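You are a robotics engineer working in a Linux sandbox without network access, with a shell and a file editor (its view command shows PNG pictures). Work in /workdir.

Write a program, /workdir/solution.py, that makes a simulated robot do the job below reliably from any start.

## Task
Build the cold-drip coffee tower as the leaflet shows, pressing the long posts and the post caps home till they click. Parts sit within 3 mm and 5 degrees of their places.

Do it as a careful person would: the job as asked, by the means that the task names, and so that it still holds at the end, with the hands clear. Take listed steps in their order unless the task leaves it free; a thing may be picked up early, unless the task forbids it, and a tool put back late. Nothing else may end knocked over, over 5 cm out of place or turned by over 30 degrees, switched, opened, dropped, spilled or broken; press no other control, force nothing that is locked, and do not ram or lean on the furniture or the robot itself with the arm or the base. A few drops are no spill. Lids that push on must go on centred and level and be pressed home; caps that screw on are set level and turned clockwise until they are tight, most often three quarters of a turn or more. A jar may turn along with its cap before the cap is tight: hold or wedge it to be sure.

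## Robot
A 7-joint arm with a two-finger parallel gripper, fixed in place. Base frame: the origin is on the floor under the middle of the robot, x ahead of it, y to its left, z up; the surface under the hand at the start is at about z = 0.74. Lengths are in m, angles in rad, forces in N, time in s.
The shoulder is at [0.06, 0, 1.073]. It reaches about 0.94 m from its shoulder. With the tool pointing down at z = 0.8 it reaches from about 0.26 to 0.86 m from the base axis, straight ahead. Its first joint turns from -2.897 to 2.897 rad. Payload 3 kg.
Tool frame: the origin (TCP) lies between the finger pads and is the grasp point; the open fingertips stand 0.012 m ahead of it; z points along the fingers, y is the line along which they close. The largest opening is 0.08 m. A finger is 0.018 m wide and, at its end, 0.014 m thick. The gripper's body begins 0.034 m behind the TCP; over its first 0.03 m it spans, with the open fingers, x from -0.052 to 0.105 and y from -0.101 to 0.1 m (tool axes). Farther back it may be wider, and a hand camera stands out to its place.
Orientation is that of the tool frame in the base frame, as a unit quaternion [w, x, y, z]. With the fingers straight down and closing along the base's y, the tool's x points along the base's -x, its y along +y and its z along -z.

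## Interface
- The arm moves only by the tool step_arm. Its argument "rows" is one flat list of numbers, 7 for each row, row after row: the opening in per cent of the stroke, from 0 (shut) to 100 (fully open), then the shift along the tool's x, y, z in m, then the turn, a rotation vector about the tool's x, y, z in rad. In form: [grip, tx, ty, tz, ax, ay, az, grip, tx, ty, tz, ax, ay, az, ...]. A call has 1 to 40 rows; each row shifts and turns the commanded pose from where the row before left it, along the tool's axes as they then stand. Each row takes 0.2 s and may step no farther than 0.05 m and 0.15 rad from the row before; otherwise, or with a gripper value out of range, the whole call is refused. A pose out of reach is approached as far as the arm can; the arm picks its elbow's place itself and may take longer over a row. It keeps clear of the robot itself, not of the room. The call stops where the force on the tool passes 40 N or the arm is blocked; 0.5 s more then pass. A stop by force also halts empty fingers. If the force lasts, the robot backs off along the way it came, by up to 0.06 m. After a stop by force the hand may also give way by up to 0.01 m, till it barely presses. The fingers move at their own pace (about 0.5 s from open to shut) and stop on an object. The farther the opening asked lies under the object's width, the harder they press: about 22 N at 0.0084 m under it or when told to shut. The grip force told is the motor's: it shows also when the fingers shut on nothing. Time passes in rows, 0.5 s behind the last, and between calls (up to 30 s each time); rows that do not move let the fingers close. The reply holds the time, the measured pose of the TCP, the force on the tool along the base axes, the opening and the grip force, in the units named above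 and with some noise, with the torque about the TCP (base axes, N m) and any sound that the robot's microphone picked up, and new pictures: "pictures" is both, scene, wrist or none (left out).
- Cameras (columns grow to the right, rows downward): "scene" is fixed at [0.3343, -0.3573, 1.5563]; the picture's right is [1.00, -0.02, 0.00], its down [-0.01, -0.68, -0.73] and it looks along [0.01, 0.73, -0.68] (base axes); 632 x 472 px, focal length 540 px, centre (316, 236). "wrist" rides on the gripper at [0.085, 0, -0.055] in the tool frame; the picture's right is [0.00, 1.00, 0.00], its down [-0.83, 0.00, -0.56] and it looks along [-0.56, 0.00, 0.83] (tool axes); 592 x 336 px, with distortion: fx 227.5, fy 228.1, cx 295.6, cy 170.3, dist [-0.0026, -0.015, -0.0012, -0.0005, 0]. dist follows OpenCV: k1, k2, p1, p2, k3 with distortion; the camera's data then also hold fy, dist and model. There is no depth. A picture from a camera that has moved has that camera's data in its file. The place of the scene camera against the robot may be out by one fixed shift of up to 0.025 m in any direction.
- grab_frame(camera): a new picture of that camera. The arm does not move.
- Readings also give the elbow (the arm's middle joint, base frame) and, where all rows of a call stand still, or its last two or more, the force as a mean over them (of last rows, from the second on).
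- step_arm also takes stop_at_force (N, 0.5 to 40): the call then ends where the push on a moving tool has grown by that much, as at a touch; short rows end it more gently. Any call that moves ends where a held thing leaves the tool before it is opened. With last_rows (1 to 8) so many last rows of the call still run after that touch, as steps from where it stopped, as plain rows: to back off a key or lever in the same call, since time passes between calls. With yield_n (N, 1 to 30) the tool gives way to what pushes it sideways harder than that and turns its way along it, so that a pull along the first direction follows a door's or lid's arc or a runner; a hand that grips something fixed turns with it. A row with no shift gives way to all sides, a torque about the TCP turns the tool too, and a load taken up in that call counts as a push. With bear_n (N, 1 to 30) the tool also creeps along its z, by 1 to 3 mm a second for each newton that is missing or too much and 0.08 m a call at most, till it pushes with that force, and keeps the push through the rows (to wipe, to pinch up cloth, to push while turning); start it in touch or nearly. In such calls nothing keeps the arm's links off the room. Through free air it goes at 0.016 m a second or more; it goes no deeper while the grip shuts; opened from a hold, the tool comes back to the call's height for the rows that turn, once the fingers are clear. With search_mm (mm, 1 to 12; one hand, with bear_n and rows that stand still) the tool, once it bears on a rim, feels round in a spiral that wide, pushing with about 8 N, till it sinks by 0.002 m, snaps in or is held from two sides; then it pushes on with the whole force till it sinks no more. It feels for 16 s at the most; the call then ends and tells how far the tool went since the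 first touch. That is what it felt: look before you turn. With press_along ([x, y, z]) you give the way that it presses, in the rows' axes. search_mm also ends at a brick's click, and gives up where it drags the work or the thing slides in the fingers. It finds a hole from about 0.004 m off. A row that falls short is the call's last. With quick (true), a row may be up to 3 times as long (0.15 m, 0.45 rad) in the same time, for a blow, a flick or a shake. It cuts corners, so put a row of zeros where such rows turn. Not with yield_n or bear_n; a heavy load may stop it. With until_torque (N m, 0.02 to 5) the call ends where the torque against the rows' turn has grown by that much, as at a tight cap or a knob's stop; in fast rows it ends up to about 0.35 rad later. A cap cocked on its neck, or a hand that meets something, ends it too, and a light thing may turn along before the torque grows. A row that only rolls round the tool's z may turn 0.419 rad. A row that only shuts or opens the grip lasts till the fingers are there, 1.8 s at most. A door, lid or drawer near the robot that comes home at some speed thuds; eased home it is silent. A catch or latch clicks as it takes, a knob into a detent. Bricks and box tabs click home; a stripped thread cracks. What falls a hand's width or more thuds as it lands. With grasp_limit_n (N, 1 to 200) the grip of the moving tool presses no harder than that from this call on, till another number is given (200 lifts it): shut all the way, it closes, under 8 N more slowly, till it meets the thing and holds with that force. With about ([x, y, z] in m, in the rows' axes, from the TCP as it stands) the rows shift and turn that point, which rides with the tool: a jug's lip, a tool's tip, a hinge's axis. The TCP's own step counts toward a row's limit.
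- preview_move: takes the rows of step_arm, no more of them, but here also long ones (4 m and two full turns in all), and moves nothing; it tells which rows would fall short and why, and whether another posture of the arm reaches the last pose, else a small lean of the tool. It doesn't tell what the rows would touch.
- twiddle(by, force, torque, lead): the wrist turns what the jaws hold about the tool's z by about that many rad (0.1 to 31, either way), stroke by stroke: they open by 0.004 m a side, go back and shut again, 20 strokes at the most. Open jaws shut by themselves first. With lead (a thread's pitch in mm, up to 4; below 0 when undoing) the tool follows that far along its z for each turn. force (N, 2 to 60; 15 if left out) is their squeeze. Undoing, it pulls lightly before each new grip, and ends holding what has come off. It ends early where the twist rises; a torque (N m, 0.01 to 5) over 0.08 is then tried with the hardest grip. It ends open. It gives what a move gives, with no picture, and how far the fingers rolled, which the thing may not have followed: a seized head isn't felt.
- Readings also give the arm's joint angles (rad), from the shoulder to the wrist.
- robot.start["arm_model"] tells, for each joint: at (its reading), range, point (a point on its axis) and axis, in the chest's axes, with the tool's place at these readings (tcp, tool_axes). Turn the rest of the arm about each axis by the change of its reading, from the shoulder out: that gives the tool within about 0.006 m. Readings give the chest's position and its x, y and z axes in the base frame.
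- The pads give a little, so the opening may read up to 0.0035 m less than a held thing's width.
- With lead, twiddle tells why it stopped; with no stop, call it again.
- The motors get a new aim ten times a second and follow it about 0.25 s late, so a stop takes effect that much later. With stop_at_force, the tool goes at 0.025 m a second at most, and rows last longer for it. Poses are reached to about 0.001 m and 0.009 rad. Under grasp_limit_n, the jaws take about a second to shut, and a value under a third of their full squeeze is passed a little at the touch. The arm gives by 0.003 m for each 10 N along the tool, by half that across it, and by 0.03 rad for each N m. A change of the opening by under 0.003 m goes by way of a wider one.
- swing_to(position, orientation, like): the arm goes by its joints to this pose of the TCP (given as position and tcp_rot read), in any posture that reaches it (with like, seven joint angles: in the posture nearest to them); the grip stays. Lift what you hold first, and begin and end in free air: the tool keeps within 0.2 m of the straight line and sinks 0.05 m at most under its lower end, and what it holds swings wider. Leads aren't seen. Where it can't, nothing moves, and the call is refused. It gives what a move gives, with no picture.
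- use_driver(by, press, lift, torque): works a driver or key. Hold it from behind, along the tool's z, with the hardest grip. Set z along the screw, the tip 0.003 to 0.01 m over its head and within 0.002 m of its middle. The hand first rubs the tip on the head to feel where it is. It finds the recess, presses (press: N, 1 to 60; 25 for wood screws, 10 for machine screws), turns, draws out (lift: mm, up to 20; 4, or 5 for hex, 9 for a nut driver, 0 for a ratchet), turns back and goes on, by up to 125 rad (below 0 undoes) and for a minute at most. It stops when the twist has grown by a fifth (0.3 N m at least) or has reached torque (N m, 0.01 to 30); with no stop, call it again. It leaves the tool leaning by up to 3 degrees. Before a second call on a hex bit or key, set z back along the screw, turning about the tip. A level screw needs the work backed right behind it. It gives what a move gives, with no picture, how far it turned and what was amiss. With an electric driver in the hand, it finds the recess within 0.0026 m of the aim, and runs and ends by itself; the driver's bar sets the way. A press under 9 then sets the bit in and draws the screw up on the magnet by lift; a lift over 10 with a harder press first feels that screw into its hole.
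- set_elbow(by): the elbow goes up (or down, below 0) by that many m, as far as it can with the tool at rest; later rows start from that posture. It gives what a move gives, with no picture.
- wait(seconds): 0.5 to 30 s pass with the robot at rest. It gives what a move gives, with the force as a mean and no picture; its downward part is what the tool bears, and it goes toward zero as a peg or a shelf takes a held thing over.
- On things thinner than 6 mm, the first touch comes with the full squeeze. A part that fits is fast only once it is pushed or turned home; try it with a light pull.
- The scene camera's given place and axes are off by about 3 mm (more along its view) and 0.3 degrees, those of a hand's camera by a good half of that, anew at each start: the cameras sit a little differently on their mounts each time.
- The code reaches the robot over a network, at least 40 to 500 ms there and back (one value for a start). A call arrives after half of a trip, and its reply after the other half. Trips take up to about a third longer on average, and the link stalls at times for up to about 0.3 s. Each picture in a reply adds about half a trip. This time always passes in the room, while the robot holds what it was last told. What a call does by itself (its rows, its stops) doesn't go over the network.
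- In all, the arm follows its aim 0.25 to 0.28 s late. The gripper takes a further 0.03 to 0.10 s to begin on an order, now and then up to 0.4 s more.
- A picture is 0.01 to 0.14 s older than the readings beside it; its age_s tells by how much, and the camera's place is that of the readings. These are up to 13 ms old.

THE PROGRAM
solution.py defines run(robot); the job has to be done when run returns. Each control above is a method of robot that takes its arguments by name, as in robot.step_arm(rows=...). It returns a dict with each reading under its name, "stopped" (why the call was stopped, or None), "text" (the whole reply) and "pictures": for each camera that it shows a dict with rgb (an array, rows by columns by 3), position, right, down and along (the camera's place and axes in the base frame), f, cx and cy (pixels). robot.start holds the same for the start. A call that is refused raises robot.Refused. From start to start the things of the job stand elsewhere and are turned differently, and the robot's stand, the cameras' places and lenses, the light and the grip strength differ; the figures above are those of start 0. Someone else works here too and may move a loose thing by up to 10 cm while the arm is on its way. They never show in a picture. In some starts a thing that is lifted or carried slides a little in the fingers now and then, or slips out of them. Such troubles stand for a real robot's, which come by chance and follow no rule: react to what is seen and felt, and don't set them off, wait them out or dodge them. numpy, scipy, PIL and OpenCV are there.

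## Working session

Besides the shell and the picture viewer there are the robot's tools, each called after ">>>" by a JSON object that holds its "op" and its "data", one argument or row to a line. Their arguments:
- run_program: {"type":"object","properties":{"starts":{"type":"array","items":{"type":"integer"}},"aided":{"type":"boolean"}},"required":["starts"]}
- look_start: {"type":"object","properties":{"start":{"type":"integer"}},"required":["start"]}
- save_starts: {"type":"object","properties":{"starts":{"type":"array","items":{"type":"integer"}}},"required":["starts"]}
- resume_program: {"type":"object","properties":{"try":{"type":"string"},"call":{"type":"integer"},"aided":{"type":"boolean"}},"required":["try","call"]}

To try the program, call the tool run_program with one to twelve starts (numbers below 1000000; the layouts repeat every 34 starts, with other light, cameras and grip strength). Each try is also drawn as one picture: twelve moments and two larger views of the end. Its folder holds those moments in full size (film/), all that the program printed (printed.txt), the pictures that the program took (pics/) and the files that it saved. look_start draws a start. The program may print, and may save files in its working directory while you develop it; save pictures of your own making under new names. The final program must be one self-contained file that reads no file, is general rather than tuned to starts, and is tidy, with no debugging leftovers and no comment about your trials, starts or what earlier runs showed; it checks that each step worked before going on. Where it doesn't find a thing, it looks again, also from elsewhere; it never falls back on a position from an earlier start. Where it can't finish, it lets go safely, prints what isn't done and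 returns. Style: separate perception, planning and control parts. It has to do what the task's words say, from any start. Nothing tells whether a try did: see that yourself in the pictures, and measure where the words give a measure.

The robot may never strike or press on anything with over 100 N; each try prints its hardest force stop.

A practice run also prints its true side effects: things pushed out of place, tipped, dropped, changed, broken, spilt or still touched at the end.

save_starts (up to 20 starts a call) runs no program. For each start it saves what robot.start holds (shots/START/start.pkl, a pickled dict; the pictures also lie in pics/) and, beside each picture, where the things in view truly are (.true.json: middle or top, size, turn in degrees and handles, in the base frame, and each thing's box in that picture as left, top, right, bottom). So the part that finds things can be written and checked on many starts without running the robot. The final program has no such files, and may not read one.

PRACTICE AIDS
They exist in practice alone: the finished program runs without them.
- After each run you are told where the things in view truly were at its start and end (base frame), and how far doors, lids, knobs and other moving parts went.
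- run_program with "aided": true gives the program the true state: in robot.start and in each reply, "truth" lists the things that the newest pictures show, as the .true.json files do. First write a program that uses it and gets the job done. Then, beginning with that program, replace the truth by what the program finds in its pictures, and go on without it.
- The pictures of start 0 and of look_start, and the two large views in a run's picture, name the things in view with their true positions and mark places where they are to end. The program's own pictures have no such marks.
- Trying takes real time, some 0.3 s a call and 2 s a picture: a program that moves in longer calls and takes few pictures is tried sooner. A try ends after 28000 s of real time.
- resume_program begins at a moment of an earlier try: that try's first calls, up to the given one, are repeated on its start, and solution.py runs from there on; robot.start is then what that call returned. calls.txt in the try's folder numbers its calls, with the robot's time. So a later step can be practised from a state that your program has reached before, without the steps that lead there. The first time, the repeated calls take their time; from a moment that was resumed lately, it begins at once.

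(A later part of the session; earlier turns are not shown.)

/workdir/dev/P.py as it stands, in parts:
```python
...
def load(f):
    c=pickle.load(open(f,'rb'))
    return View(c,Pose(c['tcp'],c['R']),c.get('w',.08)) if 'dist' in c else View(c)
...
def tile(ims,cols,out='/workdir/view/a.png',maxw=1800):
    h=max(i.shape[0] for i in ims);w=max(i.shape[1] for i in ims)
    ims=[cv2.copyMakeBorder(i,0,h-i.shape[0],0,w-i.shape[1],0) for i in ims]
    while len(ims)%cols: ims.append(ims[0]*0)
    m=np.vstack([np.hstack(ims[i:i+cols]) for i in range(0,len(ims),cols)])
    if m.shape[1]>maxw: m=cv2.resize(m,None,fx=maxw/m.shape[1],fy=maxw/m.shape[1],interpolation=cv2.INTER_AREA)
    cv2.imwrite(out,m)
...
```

```bash
cd /workdir; cat src/d_view.py src/g_arm.py dev/P.py
```

```text
# ============================================================== perception

class View:
    """A picture with its camera. A hand camera's view also knows the tool's pose and the fingers in it."""

    def __init__(self, picture, tool=None, opening=None):
        left, _, right = np.linalg.svd(np.array([picture['right'], picture['down'], picture['along']]).T)
        self.given = Pose(picture['position'], left @ right)
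        self.camera = self.given
        self.tool, self.opening = tool, opening
        self.focal = np.array([picture['f'], picture.get('fy', picture['f'])])
        self.middle = np.array([picture['cx'], picture['cy']])
        self.dist = np.array(picture.get('dist', np.zeros(5)), float)
        self.rgb = np.asarray(picture['rgb']).astype(np.float32)
        self.light = cv2.GaussianBlur((self.rgb / 255) ** 1.7, (0, 0), 0.7)
        self.usable = np.zeros(self.rgb.shape[:2], np.uint8)
        self.usable[3:-3, 3:-3] = 1
        if tool is not None:
            self.mask_fingers()

    def mask_fingers(self):
        to_camera = self.given.inverse() @ self.tool
        pad = [(x, y, z) for x in (-11, 11) for y in (-0.5, 16) for z in (-8, 14)]
        shank = [(x, y, z) for x in (-12, 12) for y, z in ((8, -4), (17, -4), (12, -22), (29, -22), (12, -40), (29, -40))]
        for side in (-1, 1):
            for piece in (pad, shank):
                corners = (np.array(piece) * MM + [0, self.opening / 2, 0]) * [1, side, 1]
                hull = cv2.convexHull(self.pixels(to_camera(corners)).round().astype(np.int32))
                cv2.fillConvexPoly(self.usable, hull, 0)

    def pixels(self, q):
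        """Pixels of points given in the camera's axes. Points far outside the field land outside the picture."""
        xy = q[..., :2] / np.maximum(q[..., 2:], 1e-3)
        x, y = xy[..., 0], xy[..., 1]
        r = np.minimum(x * x + y * y, 3.0)
        k1, k2, p1, p2, k3 = self.dist
        gain = 1 + r * (k1 + r * (k2 + r * k3))
        inside = x * x + y * y < 3.0
        bent = np.stack([x * gain + inside * (2 * p1 * x * y + p2 * (r + 2 * x * x)),
                         y * gain + inside * (2 * p2 * x * y + p1 * (r + 2 * y * y))], -1)
        return bent * self.focal + self.middle

    def project(self, points):
        return self.pixels(self.camera.inverse()(points))

    def rays(self, pixels):
        matrix = np.array([[self.focal[0], 0, self.middle[0]], [0, self.focal[1], self.middle[1]], [0, 0, 1]])
        xy = cv2.undistortPoints(np.array(pixels, float).reshape(-1, 1, 2), matrix, self.dist)[:, 0]
        return unit(np.c_[xy, np.ones(len(xy))] @ self.camera.R.T)

    def sees(self, pixels):
        return sample(self.usable, pixels, cv2.INTER_NEAREST) > 0


def sample(image, pixels, how=cv2.INTER_LINEAR):
    """The image's values at an array of pixels of any shape."""
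    flat = np.clip(pixels.reshape(-1, 2), -1e4, 1e4).astype(np.float32)
    count = len(flat)
    grid = np.resize(flat, (count // 1024 + 1, 1024, 2)) if count else np.zeros((1, 1, 2), np.float32)
    values = cv2.remap(image, grid, None, how)
    return values.reshape(-1, *image.shape[2:])[:count].reshape(*pixels.shape[:-1], *image.shape[2:])


@dataclass
class Trace:
    """A shape's expected edge points in one view, and where the picture has an edge near each."""
    points: np.ndarray
    normals: np.ndarray
    pixels: np.ndarray
    found: np.ndarray = None
    strength: np.ndarray = None


def outline(view, lathes, in_camera, screens=(), gap=2.5):
    """The visible edge points of lathes that have the given pose in the camera's axes.

    screens are pairs (lathes, pose in the camera's axes) of other things that may stand in front.
    """
    eye = in_camera.inverse().p
    spacing = gap * max(norm(eye - lathes[0].centre - UP * lathes[0].high / 2), 0.06) / view.focal[0]
    points, tangents, outward = (np.vstack(c) for c in zip(*(lathe.edges(eye, spacing) for lathe in lathes)))
    keep = view.sees(view.pixels(in_camera(points)))
    for lathe in lathes:
        keep[keep] = ~lathe.hides(points[keep], eye)
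    for others, pose in screens:
        there = pose.inverse()
        for lathe in others:
            keep[keep] = ~lathe.hides((there @ in_camera)(points[keep]), there.p)
    points, tangents, outward = points[keep], tangents[keep], outward[keep]
    pixels = view.pixels(in_camera(points))
    along = unit(view.pixels(in_camera(points + 1e-4 * tangents)) - pixels)
    normals = np.c_[along[:, 1], -along[:, 0]]
    flip = ((view.pixels(in_camera(points + 1e-4 * outward)) - pixels) * normals).sum(1) < 0
    normals[flip] *= -1
    return Trace(points, normals, pixels)


def match_edges(view, trace, reach):
    """Finds the clearest edge across each point of the trace, within reach pixels."""
    steps = np.arange(-reach - 1.5, reach + 1.51, 0.5)
    along = trace.normals[:, ::-1] * [1, -1]
    spots = trace.pixels[:, None] + steps[:, None] * trace.normals[:, None]
    profile = sum(sample(view.light, spots + k * along[:, None], cv2.INTER_CUBIC) for k in (-0.8, 0.8)) / 2
    level = 1.2 * (np.maximum(profile.mean(1, keepdims=True), 0) + 0.03) ** 0.7
    slope = np.linalg.norm((profile[:, 4:] - profile[:, :-4]) / level, axis=2)
    slope *= view.sees(spots[:, 4:]) & view.sees(spots[:, :-4])
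    middle, offsets = slope[:, 1:-1], steps[3:-3]
    peak = (middle >= slope[:, :-2]) & (middle > slope[:, 2:]) & (slope[:, :-2] > 0) & (slope[:, 2:] > 0)
    best = np.argmax(peak * np.sqrt(middle) * np.exp(-0.5 * (offsets / reach) ** 2), 1)
    rows = np.arange(len(best))
    a, b, c = (slope[rows, best + k] for k in range(3))
    offset = offsets[best] + 0.25 * (a - c) / np.minimum(a - 2 * b + c, -1e-9) * peak[rows, best]
    trace.found = trace.pixels + offset[:, None] * trace.normals
    trace.strength = b * peak[rows, best]


@dataclass
class Fit:
    x: np.ndarray
    support: float
    count: int
    spread: np.ndarray
    traces: list = field(default_factory=list)


FAINT_EDGE = 0.035


def fit_edges(sightings, sigma, reaches=(5, 3, 2, 1.5), start=None, mean=None):
    """Finds the parameters for which modelled edges lie on the pictures' edges.

    A sighting is (view, lathes, placing, screens); placing(x) is the lathes' pose in the camera's axes.
    sigma is the spread expected of each parameter about mean, which is zero if left out.
    """
    sigma = np.append(sigma, 0.5)
    x = np.append(np.zeros(len(sigma) - 1) if start is None else start, 0.0)
    mean = np.append(np.zeros(len(sigma) - 1) if mean is None else mean, 0.0)

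    def misses(x):
        return np.concatenate([((view.pixels(placing(x[:-1])(t.points)) - t.found) * t.normals).sum(1) + x[-1]
                               for (view, _, placing, _), t in zip(sightings, traces)])

    for reach in reaches:
        traces = [outline(view, lathes, placing(x[:-1]), screens) for view, lathes, placing, screens in sightings]
        if sum(len(t.points) for t in traces) < 8:
            return Fit(x[:-1], 0.0, 0, sigma[:-1])
        for (view, *_), trace in zip(sightings, traces):
            match_edges(view, trace, reach)
        strength = np.concatenate([t.strength for t in traces])
        trust = np.clip((strength - FAINT_EDGE) / 0.15, 0, 1)
        miss = misses(x)
        slopes = np.array([(misses(x + 1e-3 * step) - miss) / 1e-3 for step in np.diag(sigma)]).T
        move = np.zeros(len(x))
        for scale in np.geomspace(reach, max(0.25 * reach, 0.45), 5):
            weight = trust / (1 + ((miss + slopes @ move) / scale) ** 2) ** 2
            normal = slopes.T @ (weight[:, None] * slopes) + np.eye(len(x))
            move = -np.linalg.solve(normal, slopes.T @ (weight * miss) + (x - mean) / sigma)
        x = x + move * sigma
    good = (np.abs(miss + slopes @ move) < 1.0) & (strength > FAINT_EDGE)
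    spread = np.sqrt(np.diag(np.linalg.inv(normal))) * sigma
    return Fit(x[:-1], float(good.mean()), len(good), spread[:-1], traces)


# ============================================================== control

class Trouble(Exception):
    """A step did not work."""


class Dropped(Trouble):
    """The part has left the fingers."""


class Arm:
    """Moves the tool, and keeps track of what it was told and of what it felt and heard."""

    def __init__(self, robot):
        self.robot = robot
        self.heard = []
        self.note(robot.start)
        self.aim = self.tool
        self.jaws = STROKE

    def note(self, reply):
        self.reply = reply
        w, x, y, z = reply['tcp_rot']
        self.tool = Pose(reply['position'], Rotation.from_quat([x, y, z, w]).as_matrix())
        self.force = np.array(reply.get('mean force', reply['contact_force']))
        self.opening = reply['grip_width']
        for line in reply['text'].splitlines():
            if line.startswith('heard:'):
                self.heard += line[6:].replace(',', ' ').split()

    def send(self, poses, **options):
        """One call with a row for each pose. Tells whether it ended at a touch that was asked for."""
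        rows = []
        for last, pose in zip([self.aim] + poses, poses):
            step = last.inverse() @ pose
            rows += [100 * self.jaws / STROKE, *step.p, *turn_of(step.R)]
        self.note(self.robot.step_arm(rows=[float(number) for number in rows], **options))
        began, self.aim = self.aim, poses[-1]
        stopped = self.reply['stopped']
        if stopped and 'as was asked' in self.reply['text']:
            way = unit(self.aim.p - began.p)
            self.aim = Pose(began.p + way * (way @ (self.tool.p - began.p)), began.R)
            return True
        if stopped or 'out of reach' in self.reply['text']:
            self.aim = self.tool
            if 'left the tool' in self.reply['text']:
                raise Dropped('the part slipped out of the fingers')
            raise Trouble(f'the arm was stopped ({stopped or "out of reach"})')
        return False

    def steps(self, poses, stride):
        steps = []
        for last, pose in zip([self.aim] + poses, poses):
            count = int(max(norm(pose.p - last.p) / stride, norm(turn_of(last.R.T @ pose.R)) / 0.14)) + 1
            steps += [between(last, pose, (k + 1) / count) for k in range(count)]
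        return steps

    def move(self, *poses, stride=0.04, rest=0, **options):
        """Goes through the poses in free air."""
        steps = self.steps(list(poses), stride) + [poses[-1]] * rest
        while len(steps) > 40:
            self.send(steps[:30])
            steps = steps[30:]
        self.send(steps, **options)

    def feel(self, shift, force, stride=0.002):
        """Goes straight on, slowly, until the shift is made or the tool meets that force. Tells whether it did."""
        steps = self.steps([self.aim.shifted(shift)], stride)
        return any(self.send(steps[k:k + 40], stop_at_force=force) for k in range(0, len(steps), 40))

    def settle_at(self, pose, stride=0.02):
        """Goes to a pose nearby, and takes out what the readings show to be left of the way."""
        self.move(Pose(self.aim.p + pose.p - self.tool.p, pose.R @ self.tool.R.T @ self.aim.R), stride=stride, rest=1)
        for _ in range(3):
            left = pose.p - self.tool.p
            turn = turn_of(pose.R @ self.tool.R.T)
            if norm(flat(left)) < 0.6 * MM and abs(left[2]) < 1.0 * MM and norm(turn) < 0.008:
                break
            self.move(Pose(self.aim.p + 0.7 * left, rotation(0.7 * turn) @ self.aim.R), rest=1)
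        self.aim = between(self.aim, self.tool, 0.5)

    def set_jaws(self, opening):
        self.jaws = min(opening, STROKE)
        self.send([self.aim])

    def picture(self, *poses, stride=0.04):
        """What the hand camera shows once the tool has gone through the poses and come to rest."""
        self.move(*(poses or [self.aim]), stride=stride, rest=3 if poses else 0, pictures='wrist')
        return self.reply['pictures']['wrist']
import pickle,sys,os
_src=''.join(open('/workdir/src/'+f).read() for f in sorted(os.listdir('/workdir/src')) if f.endswith('.py'))
exec(compile(_src,'all','exec'))
def load(f):
    c=pickle.load(open(f,'rb'))
    return View(c,Pose(c['tcp'],c['R']),c.get('w',.08)) if 'dist' in c else View(c)
def draw(view,traces,sc=3,pad=25,gam=.75):
    px=np.vstack([t.pixels for t in traces]); lo=np.maximum(px.min(0)-pad,0).astype(int); hi=(px.max(0)+pad).astype(int)
    im=np.clip((view.rgb/255)**gam*270,0,255).astype('uint8')[lo[1]:hi[1],lo[0]:hi[0],::-1]
    im=cv2.resize(im,None,fx=sc,fy=sc,interpolation=cv2.INTER_CUBIC)
    for t in traces:
        for i,p in enumerate(t.pixels):
            ok=t.found is None or (t.strength[i]>FAINT_EDGE and norm(t.found[i]-p)<1)
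            cv2.circle(im,tuple(np.round(((p-lo+.5)*sc-.5)*16).astype(int)),16,(0,255,0) if ok else (0,0,255),-1,cv2.LINE_AA,4)
    return im
def tile(ims,cols,out='/workdir/view/a.png',maxw=1800):
    h=max(i.shape[0] for i in ims);w=max(i.shape[1] for i in ims)
    ims=[cv2.copyMakeBorder(i,0,h-i.shape[0],0,w-i.shape[1],0) for i in ims]
    while len(ims)%cols: ims.append(ims[0]*0)
    m=np.vstack([np.hstack(ims[i:i+cols]) for i in range(0,len(ims),cols)])
    if m.shape[1]>maxw: m=cv2.resize(m,None,fx=maxw/m.shape[1],fy=maxw/m.shape[1],interpolation=cv2.INTER_AREA)
    cv2.imwrite(out,m)
np.set_printoptions(precision=2,suppress=True,linewidth=170)
import json
NAMES={'tower base':'base','round shelf':'shelf','glass carafe':'carafe','grounds cylinder':'cylinder','filter disc':'filter','water flask':'flask','valve needle':'needle','post cap':'cap'}
def truth(s):
    T={}
    for f in ('scene','wrist'):
        for t in json.load(open(f'/workdir/shots/{s%34}/pics/000_{f}.true.json'))['things']:
            L=T.setdefault(NAMES.get(t['name'],t['name']),[]); P=standing([*t['centre'][:2],t['foot_top_z'][0]],t['yaw']*DEG)
            if all(norm(P.p-Q.p)>.005 for Q in L): L.append(P)
    return T
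```

```bash
cd /workdir; cat dev/lib1.py dev/lib2.py dev/col.py dev/cal3.py dev/shape.py; cat solution.py | tail -50; ls runs; ls runs/018_start0 shots/0 shots/0/pics
```

```text
import numpy as np, cv2, pickle, time
from scipy.spatial.transform import Rotation as Rot
def qR(q): return Rot.from_quat([q[1],q[2],q[3],q[0]]).as_matrix()
def Rq(R):
    q=Rot.from_matrix(R).as_quat(); return [float(q[3]),float(q[0]),float(q[1]),float(q[2])]
def Rz(a): return Rot.from_rotvec([0,0,a]).as_matrix()
def rv(v): return Rot.from_rotvec(v).as_matrix()
def lg(R): return Rot.from_matrix(R).as_rotvec()
DOWN=np.diag([-1.,1,-1]); UP=np.array([0,0,1.])
def down(yaw,pitch=0.):
    return Rz(yaw)@rv([0,-pitch,0])@DOWN
def azim(p): return np.arctan2(p[1],p[0]-.06)
CAMP=np.array([0.085,0,-0.055])
class Arm:
    def __init__(s,robot):
        s.r=robot; s.grip=100; s.take(robot.start); s.sync(); s.n=0
        if s.w<0.078: s.grip=0
    def sync(s): s.cp=s.p.copy(); s.cR=s.R.copy()
    def take(s,d):
        s.d=d; s.p=np.array(d['position']); s.R=qR(d['tcp_rot']); s.f=np.array(d.get('mean force',d['contact_force'])); s.w=d['grip_width']; s.q=np.array(d['joint angles'])
        return d
    def rows(s,p,R,step=0.045,astep=0.14):
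        dv=lg(s.cR.T@R); dp=np.array(p)-s.cp
        n=max(1,int(np.ceil(max(np.linalg.norm(dp)/step,np.linalg.norm(dv)/astep)-1e-6)))
        out=[];Rc=s.cR
        for i in range(n):
            out.append([s.grip,*(Rc.T@dp/n),*(dv/n)]); Rc=Rc@rv(dv/n)
        s.cp=np.array(p,float); s.cR=R
        return out
    def send(s,rows,**kw):
        for i in range(0,len(rows),40):
            d=s.take(s.r.step_arm(rows=[float(x) for r in rows[i:i+40] for x in r],**kw))
            ex=[l for l in d['text'].split('\n') if l.split(':')[0] not in('stops so far','t','position','tcp_rot','contact_force','mean force','torque','grip_width','gripper_force','joint angles','elbow',"joints allow a turn about the tool's z of",'chest position','chest axes')]
            if ex: print('   >>',ex)
            if d['stopped']: s.sync(); break
        if 'bear_n' in kw or 'yield_n' in kw or np.linalg.norm(s.p-s.cp)>0.012: s.sync()
        return d
    def go(s,p,R=None,step=0.045,still=0,**kw):
        return s.send(s.rows(p,s.cR if R is None else R,step)+[[s.grip,0,0,0,0,0,0]]*still,**kw)
    def jaw(s,g,**kw):
        s.grip=g
        return s.send([[g,0,0,0,0,0,0]],**kw)
    def swing(s,p,R,**kw):
        s.take(s.r.swing_to(position=[float(v) for v in p],orientation=Rq(R),**kw)); s.cp=np.array(p,float); s.cR=R
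    def err(s): return ((s.p-s.cp)*1e3).round(1),(lg(s.R@s.cR.T)*1e3).round(0)
    def rep(s,tag): print(tag,'p',s.p,'err',*s.err(),'F',s.f,'T',s.d['torque'],'w',s.w,s.d['gripper_force'],'t',s.d['t'])
    def pic(s,name,cam='wrist'):
        d=s.r.grab_frame(camera=cam); p=d['pictures'][cam]
        p=dict(p,tcp=s.p,R=s.R,w=s.w,truth=d.get('truth'))
        pickle.dump(p,open(name+'.pkl','wb'))
        return p
CORR=np.array([.53,.67,-2.18,-1.98,-.86,.11])*1e-3
def wview(A,name=None):
    d=A.r.grab_frame(camera='wrist'); p=d['pictures']['wrist']
    if name: pickle.dump(dict(p,tcp=A.p,R=A.R,w=A.w),open(name+'.pkl','wb'))
    v=View(p,Pose(A.p,A.R),A.w); v.camera=v.given.nudged(CORR); return v
def locate(A,kind,P0,name=None,sig=.004,sy=1e-4,v=None):
    v=v or wview(A,name)
    f=fit_edges([(v,SHAPES[kind],lambda x:v.camera.inverse()@P0.nudged([x[0],x[1],0,0,0,x[2]]),())],[sig,sig,sy],reaches=(6,4,3,2,1.5))
    P=P0.nudged([f.x[0],f.x[1],0,0,0,f.x[2]])
    print('locate',kind,(P.p*1e3).round(1),round(P.yaw/DEG,1),'sup',round(f.support,2),f.count)
    return P
def inhand(A,kind,H0,name=None):
    v=wview(A,name); C=v.camera.inverse()@v.tool
    g=H0.inverse().p
    def pl(x): return C@H0@Pose(g)@Pose(x[:3],rotation([x[3],x[4],0]))@Pose(-g)
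    f=fit_edges([(v,SHAPES[kind],pl,())],[.002,.001,.002,.02,.02],reaches=(5,3,2,1.5))
    H=C.inverse()@pl(f.x)
    print('inhand',kind,(f.x*1e3).round(1),'foot',(H.p*1e3).round(1),'sup',round(f.support,2),f.count)
    return H
def align(A,p,R=None,n=4,tol=.0004):
    for i in range(n):
        e=np.array(p)-A.p
        if np.linalg.norm(e[:2])<tol and i>0: break
        A.go(A.cp+e*[1,1,0]*(1 if i else 0) if i else p,R,still=2)
    print('  aligned',((A.p-p)*1e3).round(1),i)
def creep(A,dz,step=.001,fmax=35,tag=''):
    for i in range(int(round(abs(dz)/step))):
        A.go(A.cp+UP*np.sign(dz)*step,still=0)
        print(tag,'cz %.1f'%(A.cp[2]*1e3),'p',(A.p*1e3).round(1),'F',A.f,'T',A.d['torque'],'w',A.w)
        if abs(A.f[2])>fmax or A.d['stopped']: break
def rackpt(u,v,z,o=(.591,.306),a=-32*DEG): return np.array([*o,z])+heading(a)*u*MM+heading(a+np.pi/2)*v*MM
np.set_printoptions(precision=4,suppress=True,linewidth=170)
def pick(A,kind,P0,gz,yaw=None,pitch=0.,op=100,look=.10,sy=1e-4,off=(0,0),safe=1.0,lift=.03):
    R=down(azim(P0.p) if yaw is None else yaw,pitch)
    if A.cp[2]<safe: A.go([*A.cp[:2],safe])
    g=P0.p+UP*gz+[*off,0]
    A.go([g[0],g[1],safe],R); A.grip=100
    A.go(g+UP*look,R,still=3)
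    P=locate(A,kind,P0,sy=sy)
    A.grip=op; g=P.p+UP*gz+[*off,0]
    A.go(g+UP*.02); A.go(g); align(A,g); A.jaw(0); A.rep('grip')
    H0=Pose(A.p,A.R).inverse()@P
    A.go(A.cp+UP*lift,step=.01); A.go([*A.cp[:2],safe],still=3); A.rep('lift')
    return H0
def inhand6(A,kind,H0,name=None,sig=[.002,.001,.002,.02,.02,1e-4]):
    v=wview(A,name); C=v.camera.inverse()@v.tool
    def pl(x): return C@Pose(x[:3],rotation(x[3:6]))@H0
    f=fit_edges([(v,SHAPES[kind],pl,())],sig,reaches=(5,3,2,1.5))
    H=C.inverse()@pl(f.x)
    print('inhand',kind,(f.x*1e3).round(1),'foot',(H.p*1e3).round(1),'sup',round(f.support,2),f.count,'spread',(f.spread*1e3).round(1))
    return H
def hover(A,kind,H0,T,R,h,name,**kw):
    g=T+UP*h-R@H0.p
    if g[2]>A.cp[2]: A.go([*A.cp[:2],g[2]])
    A.go([g[0],g[1],A.cp[2]],R); A.go(g,still=3)
    H=inhand6(A,kind,H0,name,**kw)
    g=T+UP*h-A.R@H.p; align(A,g)
    print('foot',((A.p+A.R@H.p-T)*1e3).round(1),'axis',((A.R@H.R)[:,2]*1e3).round(0))
    return H
def lower(A,H,T,f=5,extra=.004,step=.002):
    d=(A.p+A.R@H.p-T)[2]+extra
    A.go(A.cp-UP*d,step=step,stop_at_force=f); A.go(A.cp,still=2)
    print('lowered foot',((A.p+A.R@H.p-T)*1e3).round(1),'F',A.f,'T',A.d['torque'])
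def release(A,op,up=.05):
    A.jaw(op); A.go(A.cp+UP*up,step=.02)
def seat(A,H,T,entry,f=4,f2=None):
    "hop search; entry = height above seat at which the part first can touch"
    c0=A.cp.copy(); X,Y=A.cR[:,0]*[1,1,0],A.cR[:,1]
    for dx,dy in((0,0),(2,0),(-2,0),(0,2),(0,-2),(4,0),(-4,0)):
        if dx or dy: A.go(c0-UP*0+(X*dx+Y*dy)*MM,still=1)
        lower(A,H,T,f=f)
        h=(A.p+A.R@H.p-T)[2]
        if h<entry*.6: break
        A.go([*A.cp[:2],c0[2]])
    if f2: lower(A,H,T,f=f2,extra=.014)
def hover0(A,kind,H0,T,R,h,name,**kw):
    g=T+UP*h-R@H0.p
    if g[2]>A.cp[2]: A.go([*A.cp[:2],g[2]])
    A.go([g[0],g[1],A.cp[2]],R); A.go(g,still=3)
    inhand6(A,kind,H0,name,**kw)
    g=T+UP*h-A.R@H0.p; align(A,g)
    return H0
def shelfpick(A,P0,B,safe):
    az=azim(P0.p); A.grip=100
    A.go([*A.cp[:2],safe]); A.go([*P0.p[:2],safe],down(az)); A.go(P0.p+UP*.13,still=3)
    P=locate(A,'shelf',P0,sy=.06,sig=.006)
    a=min((P.yaw+60*DEG+k*120*DEG for k in range(3)),key=lambda a:abs(wrap(a-az-np.pi/2)))
    P=standing(P.p,a-60*DEG)
    R=down(a-np.pi/2); g=P.p+heading(a)*.0562+UP*.0145
    A.grip=90; A.go(g+UP*.03,R); A.go(g); align(A,g); A.jaw(0); A.rep('grip')
    H0=Pose(A.p,A.R).inverse()@P
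    A.go(A.cp+UP*.03,step=.01,still=3); A.rep('lift')
    A.go([*A.cp[:2],safe],still=3)
    return H0
def shelfplace(A,H0,B,z,name):
    az=azim(B.p)
    Rs=[(standing(B.p,B.yaw+k*120*DEG)@H0.inverse()).R for k in range(3)]
    R=min(Rs,key=lambda R:norm(lg(R.T@down(az))))
    T=B(UP*z)
    H=hover(A,'shelf',H0,T,R,.032,name,sig=[.002,.001,.002,.02,.02,.02])
    dy=wrap(Pose(R=A.R@H.R).yaw-B.yaw,120*DEG); print('yaw',dy/DEG)
    R=Rz(-dy)@A.cR; align(A,T+UP*.03-R@H.p,R)
    seat(A,H,T,.025,f2=8)
    release(A,90)
def tower(A,name,z,B):
    for k,dy in enumerate((-.8,.8)):
        R=down(azim(B.p)+dy); A.go([*A.cp[:2],z+.1]); A.go([*B.p[:2],z+.1],R,still=3); wview(A,name+str(k))
import sys; sys.path.insert(0,'/workdir/dev')
from P import *
PAT={'base':[(46,58,22),(0,30,18)],'shelf':[(34,58,12),(0,12,0)],'flask lid':[(8,22,20)],'funnel lid':[(5,22,20)],'shower lid':[(0,18,15)],'filter':[(8,18,5)],'cap':[(0,5,12)],'carafe':[(0,25,30)],'cylinder':[(29,32,22),(0,20,40)],'flask':[(0,30,50),(0,8,12)]}
R={}
for s in (0,4,5,10,12,19,21,31):
    T=truth(s); vs=[load(f'runs/018_start{s}/sv{k}.pkl') for k in range(8)]
    d=pickle.load(open(f'shots/{s}/start.pkl','rb'))
    for v in vs:
        px=v.rgb[v.usable>0]; l=px.sum(1); v.white=np.median(px[l>np.percentile(l,70)],0)
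    print(s,np.array([v.white/v.white.mean() for v in vs]).std(0)*100,vs[1].white,[int(v.white.mean()) for v in vs])
    for k,ps in PAT.items():
        for j,(a,b,z) in enumerate(ps):
            pts=np.array([heading(t)*r+UP*z for t in np.arange(0,6.2,.4) for r in np.linspace(a,b,3)])*MM+T[k][0].p
            c=[]
            for v in vs:
                px=v.project(pts); ok=v.sees(px)
                c+=list(sample(v.rgb,px)[ok]/v.white)
            c=np.log(np.median(c,0)); R.setdefault((k,j),[]).append([c.mean(),c[0]-c[2],c[1]-(c[0]+c[2])/2])
for k,v in R.items(): print(k,np.mean(v,0).round(3),np.std(v,0).round(3)*10)
import sys; sys.path.insert(0,'/workdir/dev')
from P import *
for s,c,yaw in((0,(.413,.434),-43),(2,(.51,.494),-33),(4,(.425,.315),-131)):
    vs=[load(f'runs/008_start{s}/cal{k}.pkl') for k in range(12)]
    M=[(v.tool.inverse()@v.given) for v in vs]
    print('mount',np.mean([m.p for m in M],0)*1e3,np.std([m.p for m in M],0)*1e3,np.mean([turn_of(m.R) for m in M],0)*1e3,np.std([turn_of(M[0].R.T@m.R) for m in M],0)*1e3)
    P0=standing([*c,.74],(yaw+90)*DEG)
    for sz,idx in((.003,range(12)),(1e-5,range(12))):
        S=[(v,SHAPES['base'],lambda x,v=v:v.given.nudged(x[4:10]).inverse()@P0.nudged([*x[:3],0,0,x[3]]),()) for v in [vs[i] for i in idx]]
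        f=fit_edges(S,[.003,.003,sz,.05]+[.003]*3+[.005]*3,reaches=(5,3,2,1.5,1.5))
        print(s,'base err',(P0.R@f.x[:3])*1e3,'corr',f.x[4:]*1e3,'sup',f.support)
    # per-view position error
    out=[]
    for v in vs:
        cam=v.given.nudged(f.x[4:])
        g=fit_edges([(v,SHAPES['base'],lambda x:cam.inverse()@standing(P0.p+[x[0],x[1],0],P0.yaw+x[2]),())],[.003,.003,.03])
        out.append(g.x[:2]*1e3)
    print(np.array(out).T)
    # fingers: symmetry about the tool's x-z plane
    v=vs[0]; C=v.given.nudged(f.x[4:]).inverse()@v.tool
    for C in (v.given.inverse()@v.tool,C):
        res=[]
        for sd in(-1,1):
            ys=np.arange(.046,.060,.0001)*sd; px=v.pixels(C(np.c_[0*ys+.009,ys,0*ys+.006]))
            pr=np.mean([sample(w.light,px).mean(1) for w in vs],0); res.append(pr)
        print('finger',[round(46+.1*np.argmax(np.abs(np.gradient(r))),1) for r in res])
c=pickle.load(open('runs/008_start0/cal3.pkl','rb')); print({k:v for k,v in c.items() if k not in('rgb','truth')})
import sys; sys.path.insert(0,'/workdir/dev')
from P import *
CORR=np.array([.43,.73,-3.2,-3.4,-.58,.29])*1e-3
def refine(build,p0,sig,shots,rounds=4):
    "shots: (view, placing(nuisance3), nuisance sigma)"
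    p=np.array(p0,float); n=len(p); y=np.zeros(3*len(shots))
    for it in range(rounds):
        L=build(p); C=[np.vstack([l.corners for l in build(p+np.eye(n)[k]*.01)])-np.vstack([l.corners for l in L]) for k in range(n)]
        C=np.array(C)/.01
        A=np.vstack([l.corners for l in L]); off=np.cumsum([0]+[len(l.corners) for l in L])
        nxt=np.concatenate([o+(np.arange(len(l.corners))+1)%len(l.corners) for o,l in zip(off,L)])
        class Def(Pose):
            def __init__(s,P,d): s.p,s.R,s.d=P.p,P.R,d
            def __call__(s,q):
                r=np.hypot(*q[:,:2].T); rz=np.c_[r,q[:,2]]; D=A[nxt]-A
                t=np.clip(((rz[:,None]-A)*D).sum(2)/np.maximum((D*D).sum(1),1e-12),0,1)
                i=np.linalg.norm(A+t[...,None]*D-rz[:,None],axis=2).argmin(1); t=t[np.arange(len(i)),i][:,None]
                dc=np.tensordot(s.d,C,1); d=dc[i]*(1-t)+dc[nxt[i]]*t
                return (q+np.c_[q[:,:2]/np.maximum(r,1e-9)[:,None]*d[:,:1],d[:,1]])@s.R.T+s.p
        S=[(v,L,lambda x,pl=pl,j=j:Def(pl(x[n+3*j:n+3*j+3]),x[:n]),()) for j,(v,pl,_) in enumerate(shots)]
        f=fit_edges(S,np.r_[sig,np.concatenate([s for _,_,s in shots])],reaches=(4,3,2) if it<2 else (2,1.5),start=np.r_[np.zeros(n),y],mean=np.r_[np.array(p0)-p,0*y])
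        p+=f.x[:n]; y=f.x[n:]
    print(p.round(1),'sup',round(f.support,2),'nuis',(y*1e3).round(1))
    return [draw(v,[outline_m(v,build(p),pl(y[3*j:3*j+3]))],3,10,1.) for j,(v,pl,_) in enumerate(shots)]
def outline_m(v,L,P):
    t=outline(v,L,P); match_edges(v,t,1.5); return t
def shots(f,P,gz):
    out=[]
    for k in range(3):
        v=load(f'runs/005_start0/{f}{k}.pkl'); c=v.given.nudged(CORR).inverse()
        out.append((v,lambda x,c=c:c@standing(np.array([*P,.74])+x),[.001,.001,.0003]))
    if gz:
        v=load(f'runs/007_start0/{f}_w.pkl'); C=v.given.nudged(CORR).inverse()@v.tool
        out.append((v,lambda x:C@Pose(x)@Pose([0,.001,gz],np.diag([-1,1,-1.])),[.001,.0005,.0007]))
    return out
if __name__=='__main__':
    ims=[]
    ims+=refine(lambda p:[Lathe([(p[0],p[1]),(p[0],p[2]),(p[3],p[2]),(p[3],p[1])]),solid((p[4],p[2]),(p[4],p[5]),marks=(1,),clear=True)],[33,17.5,24,27.5,27.5,75],[1,1,2,1,1,1],shots('cyl',(.4659,.107),.072))
    ims+=refine(lambda p:[Lathe([(p[0],p[1]),(p[0],p[2]),(p[3],p[2]),(p[3],p[1])]),solid((p[4],p[2]),(p[5],27),(p[6],38),(p[7],48),(p[8],58),(p[9],68),(p[10],78),(p[11],p[12]),(p[11],p[13]),marks=(8,),clear=True)],[32,13,19,27,27,35,42,44.5,44.5,42,36,27,89,105],[1,2,2,1,2,2,2,2,2,2,2,1,3,1],shots('flask',(.6419,.104),.102))
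    ims+=refine(lambda p:[solid((p[0],0),(p[1],3),(p[1],p[2]),(p[3],70),(p[4],p[5]),(p[4],p[6]),marks=(5,),clear=True)],[36,38,55,33,26,88,105],[1,1,3,2,1,3,1],shots('carafe',(.5108,.2328),.102))
    tile(ims,4)
        while len(steps) > 40:
            self.send(steps[:30])
            steps = steps[30:]
        self.send(steps, **options)

    def feel(self, shift, force, stride=0.002):
        """Goes straight on, slowly, until the shift is made or the tool meets that force. Tells whether it did."""
        steps = self.steps([self.aim.shifted(shift)], stride)
        return any(self.send(steps[k:k + 40], stop_at_force=force) for k in range(0, len(steps), 40))

    def settle_at(self, pose, stride=0.02):
        """Goes to a pose nearby, and takes out what the readings show to be left of the way."""
        self.move(Pose(self.aim.p + pose.p - self.tool.p, pose.R @ self.tool.R.T @ self.aim.R), stride=stride, rest=1)
        for _ in range(3):
            left = pose.p - self.tool.p
            turn = turn_of(pose.R @ self.tool.R.T)
            if norm(flat(left)) < 0.6 * MM and abs(left[2]) < 1.0 * MM and norm(turn) < 0.008:
                break
            self.move(Pose(self.aim.p + 0.7 * left, rotation(0.7 * turn) @ self.aim.R), rest=1)
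        self.aim = between(self.aim, self.tool, 0.5)

    def set_jaws(self, opening):
        self.jaws = min(opening, STROKE)
        self.send([self.aim])

    def picture(self, *poses, stride=0.04):
        """What the hand camera shows once the tool has gone through the poses and come to rest."""
        self.move(*(poses or [self.aim]), stride=stride, rest=3 if poses else 0, pictures='wrist')
        return self.reply['pictures']['wrist']
STROKE=.08
import pickle
def snap(A,name,*poses):
    p=A.picture(*poses); pickle.dump(dict(p,tcp=A.tool.p,R=A.tool.R,w=A.opening,q=A.reply['joint angles'],elbow=A.reply['elbow']),open(name+'.pkl','wb'))
def polar(r,a,z): return np.array([.06,0,z])+r*heading(a)
def azim(p): return np.arctan2(p[1],p[0]-.06)
def run(robot):
    import sys; sys.stdout=open('log.txt','w',buffering=1)
    A=Arm(robot); T={}
    tr=robot.start['truth']
    for t in (tr['scene'] if 'scene' in tr else tr['things']) if isinstance(tr,dict) else tr: T.setdefault(t['name'],np.array(t['centre']))
    b=flat(T['tower base'])+UP*.762; az=azim(b)
    A.move(Pose([*A.aim.p[:2],1.07],A.aim.R))
    sg=1 if azim(A.aim.p)<az else -1
    k=0
    for r,order in((.34,sg),(.58,-sg)):
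        for da in np.array([-42,-14,14,42])*order:
            a=az+da*DEG; snap(A,f'sv{k}',Pose(polar(r,a,1.06),hand_down(a,-10*DEG))); k+=1
    k=0
    for dy,h,back in((0,.22,0),(-85,.2,0),(85,.2,0),(0,.2,.06)):
        a=az+dy*DEG; snap(A,f'cal{k}',Pose(b+UP*h-heading(a)*(.04+back),hand_down(a))); k+=1
002_start1
004_start0
005_start0
006_start0
007_start0
008_start0
008_start2
008_start4
009_start0
010_start0
011_start0
012_start0
013_start0
014_start0
015_start0
016_start0
017_start0
018_start0
018_start10
018_start12
018_start19
018_start21
018_start31
018_start4
018_start5
runs/018_start0:
cal0.pkl
cal1.pkl
cal2.pkl
cal3.pkl
calls.txt
film
film.png
log.txt
pics
printed.txt
solution.py
sv0.pkl
sv1.pkl
sv2.pkl
sv3.pkl
sv4.pkl
sv5.pkl
sv6.pkl
sv7.pkl

shots/0:
pics
start.pkl

shots/0/pics:
000_scene.json
000_scene.png
000_scene.true.json
000_wrist.json
000_wrist.png
000_wrist.true.json
```

View /workdir/start0/pics/000_scene.png

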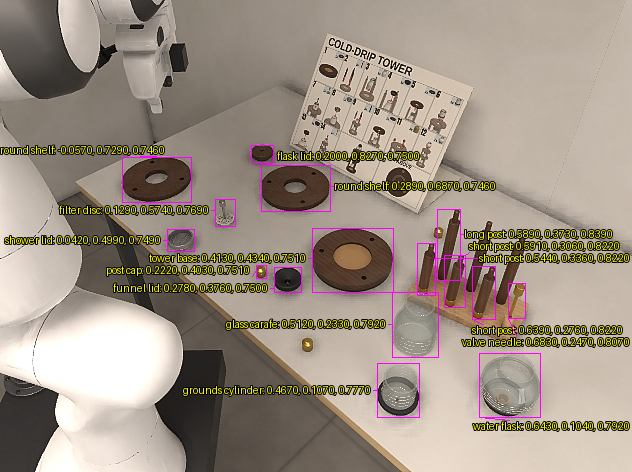

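```bash
cd /workdir; cat > dev/m1.py <<'E'
import sys; sys.path.insert(0,'/workdir/dev')
from P import *
s=sys.argv[1]
tile([load(f'runs/018_start{s}/sv{k}.pkl').rgb[...,::-1].astype('uint8') for k in range(8)],3)
E
python dev/m1.py 31; python - <<'E'
import pickle
d=pickle.load(open('/workdir/shots/0/start.pkl','rb'))
print(d.keys()); print(d['text']); print(d['arm_model'])
E
```

```text
dict_keys(['stopped', 'text', 't', 'position', 'tcp_rot', 'contact_force', 'torque', 'grip_width', 'gripper_force', 'joint angles', 'elbow', 'chest position', 'chest axes', 'pictures', 'arm_model'])
t: 0.0
position: [0.0637, 0.5219, 1.0932]
tcp_rot: [0.0, 0.0, 1.0, 0.0]
contact_force: [-0.1, -0.3, -0.3]
torque: [-0.03, 0.02, 0.0]
grip_width: 0.0802
gripper_force: 0.1
joint angles: [1.239, -0.098, 0.314, 2.119, 0.033, 1.115, 1.538]
elbow: [0.0504, 0.0521, 1.3967]
chest position: [-0.0001, 0.0001, 1.0731]
chest axes: [[1.0, 0.0, 0.0], [0.0, 1.0, 0.0], [0.0, 0.0, 1.0]]
{'at': [1.23971, -0.09721, 0.31468, 2.119, 0.03334, 1.11561, 1.53816], 'range': [[-2.86234, 2.86234], [-1.72788, 1.72788], [-2.86234, 2.86234], [0.10472, 3.03687], [-2.86234, 2.86234], [-0.57596, 3.12414], [-3.64774, 2.07694]], 'point': [[0.06, 0.0, 0.0], [0.06, 0.0, 0.0], [0.05, -0.029, 0.3145], [0.0513, 0.0531, 0.3221], [0.061, 0.4341, 0.2273], [0.061, 0.4341, 0.2273], [0.0638, 0.5221, 0.1203]], 'axis': [[0.0, 0.0, 1.0], [-0.9457, 0.3251, 0.0], [-0.0316, -0.0918, 0.9953], [-0.9994, 0.0179, -0.03], [0.0293, 0.8976, -0.4398], [-0.9995, 0.0326, 0.0], [0.0, -0.0002, -1.0]], 'slides': [False, False, False, False, False, False, False], 'tcp': [0.0638, 0.5221, 0.0203], 'tool_axes': [[-1.0, 0.0, 0.0], [0.0, 1.0, -0.0002], [0.0, -0.0002, -1.0]]}
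```

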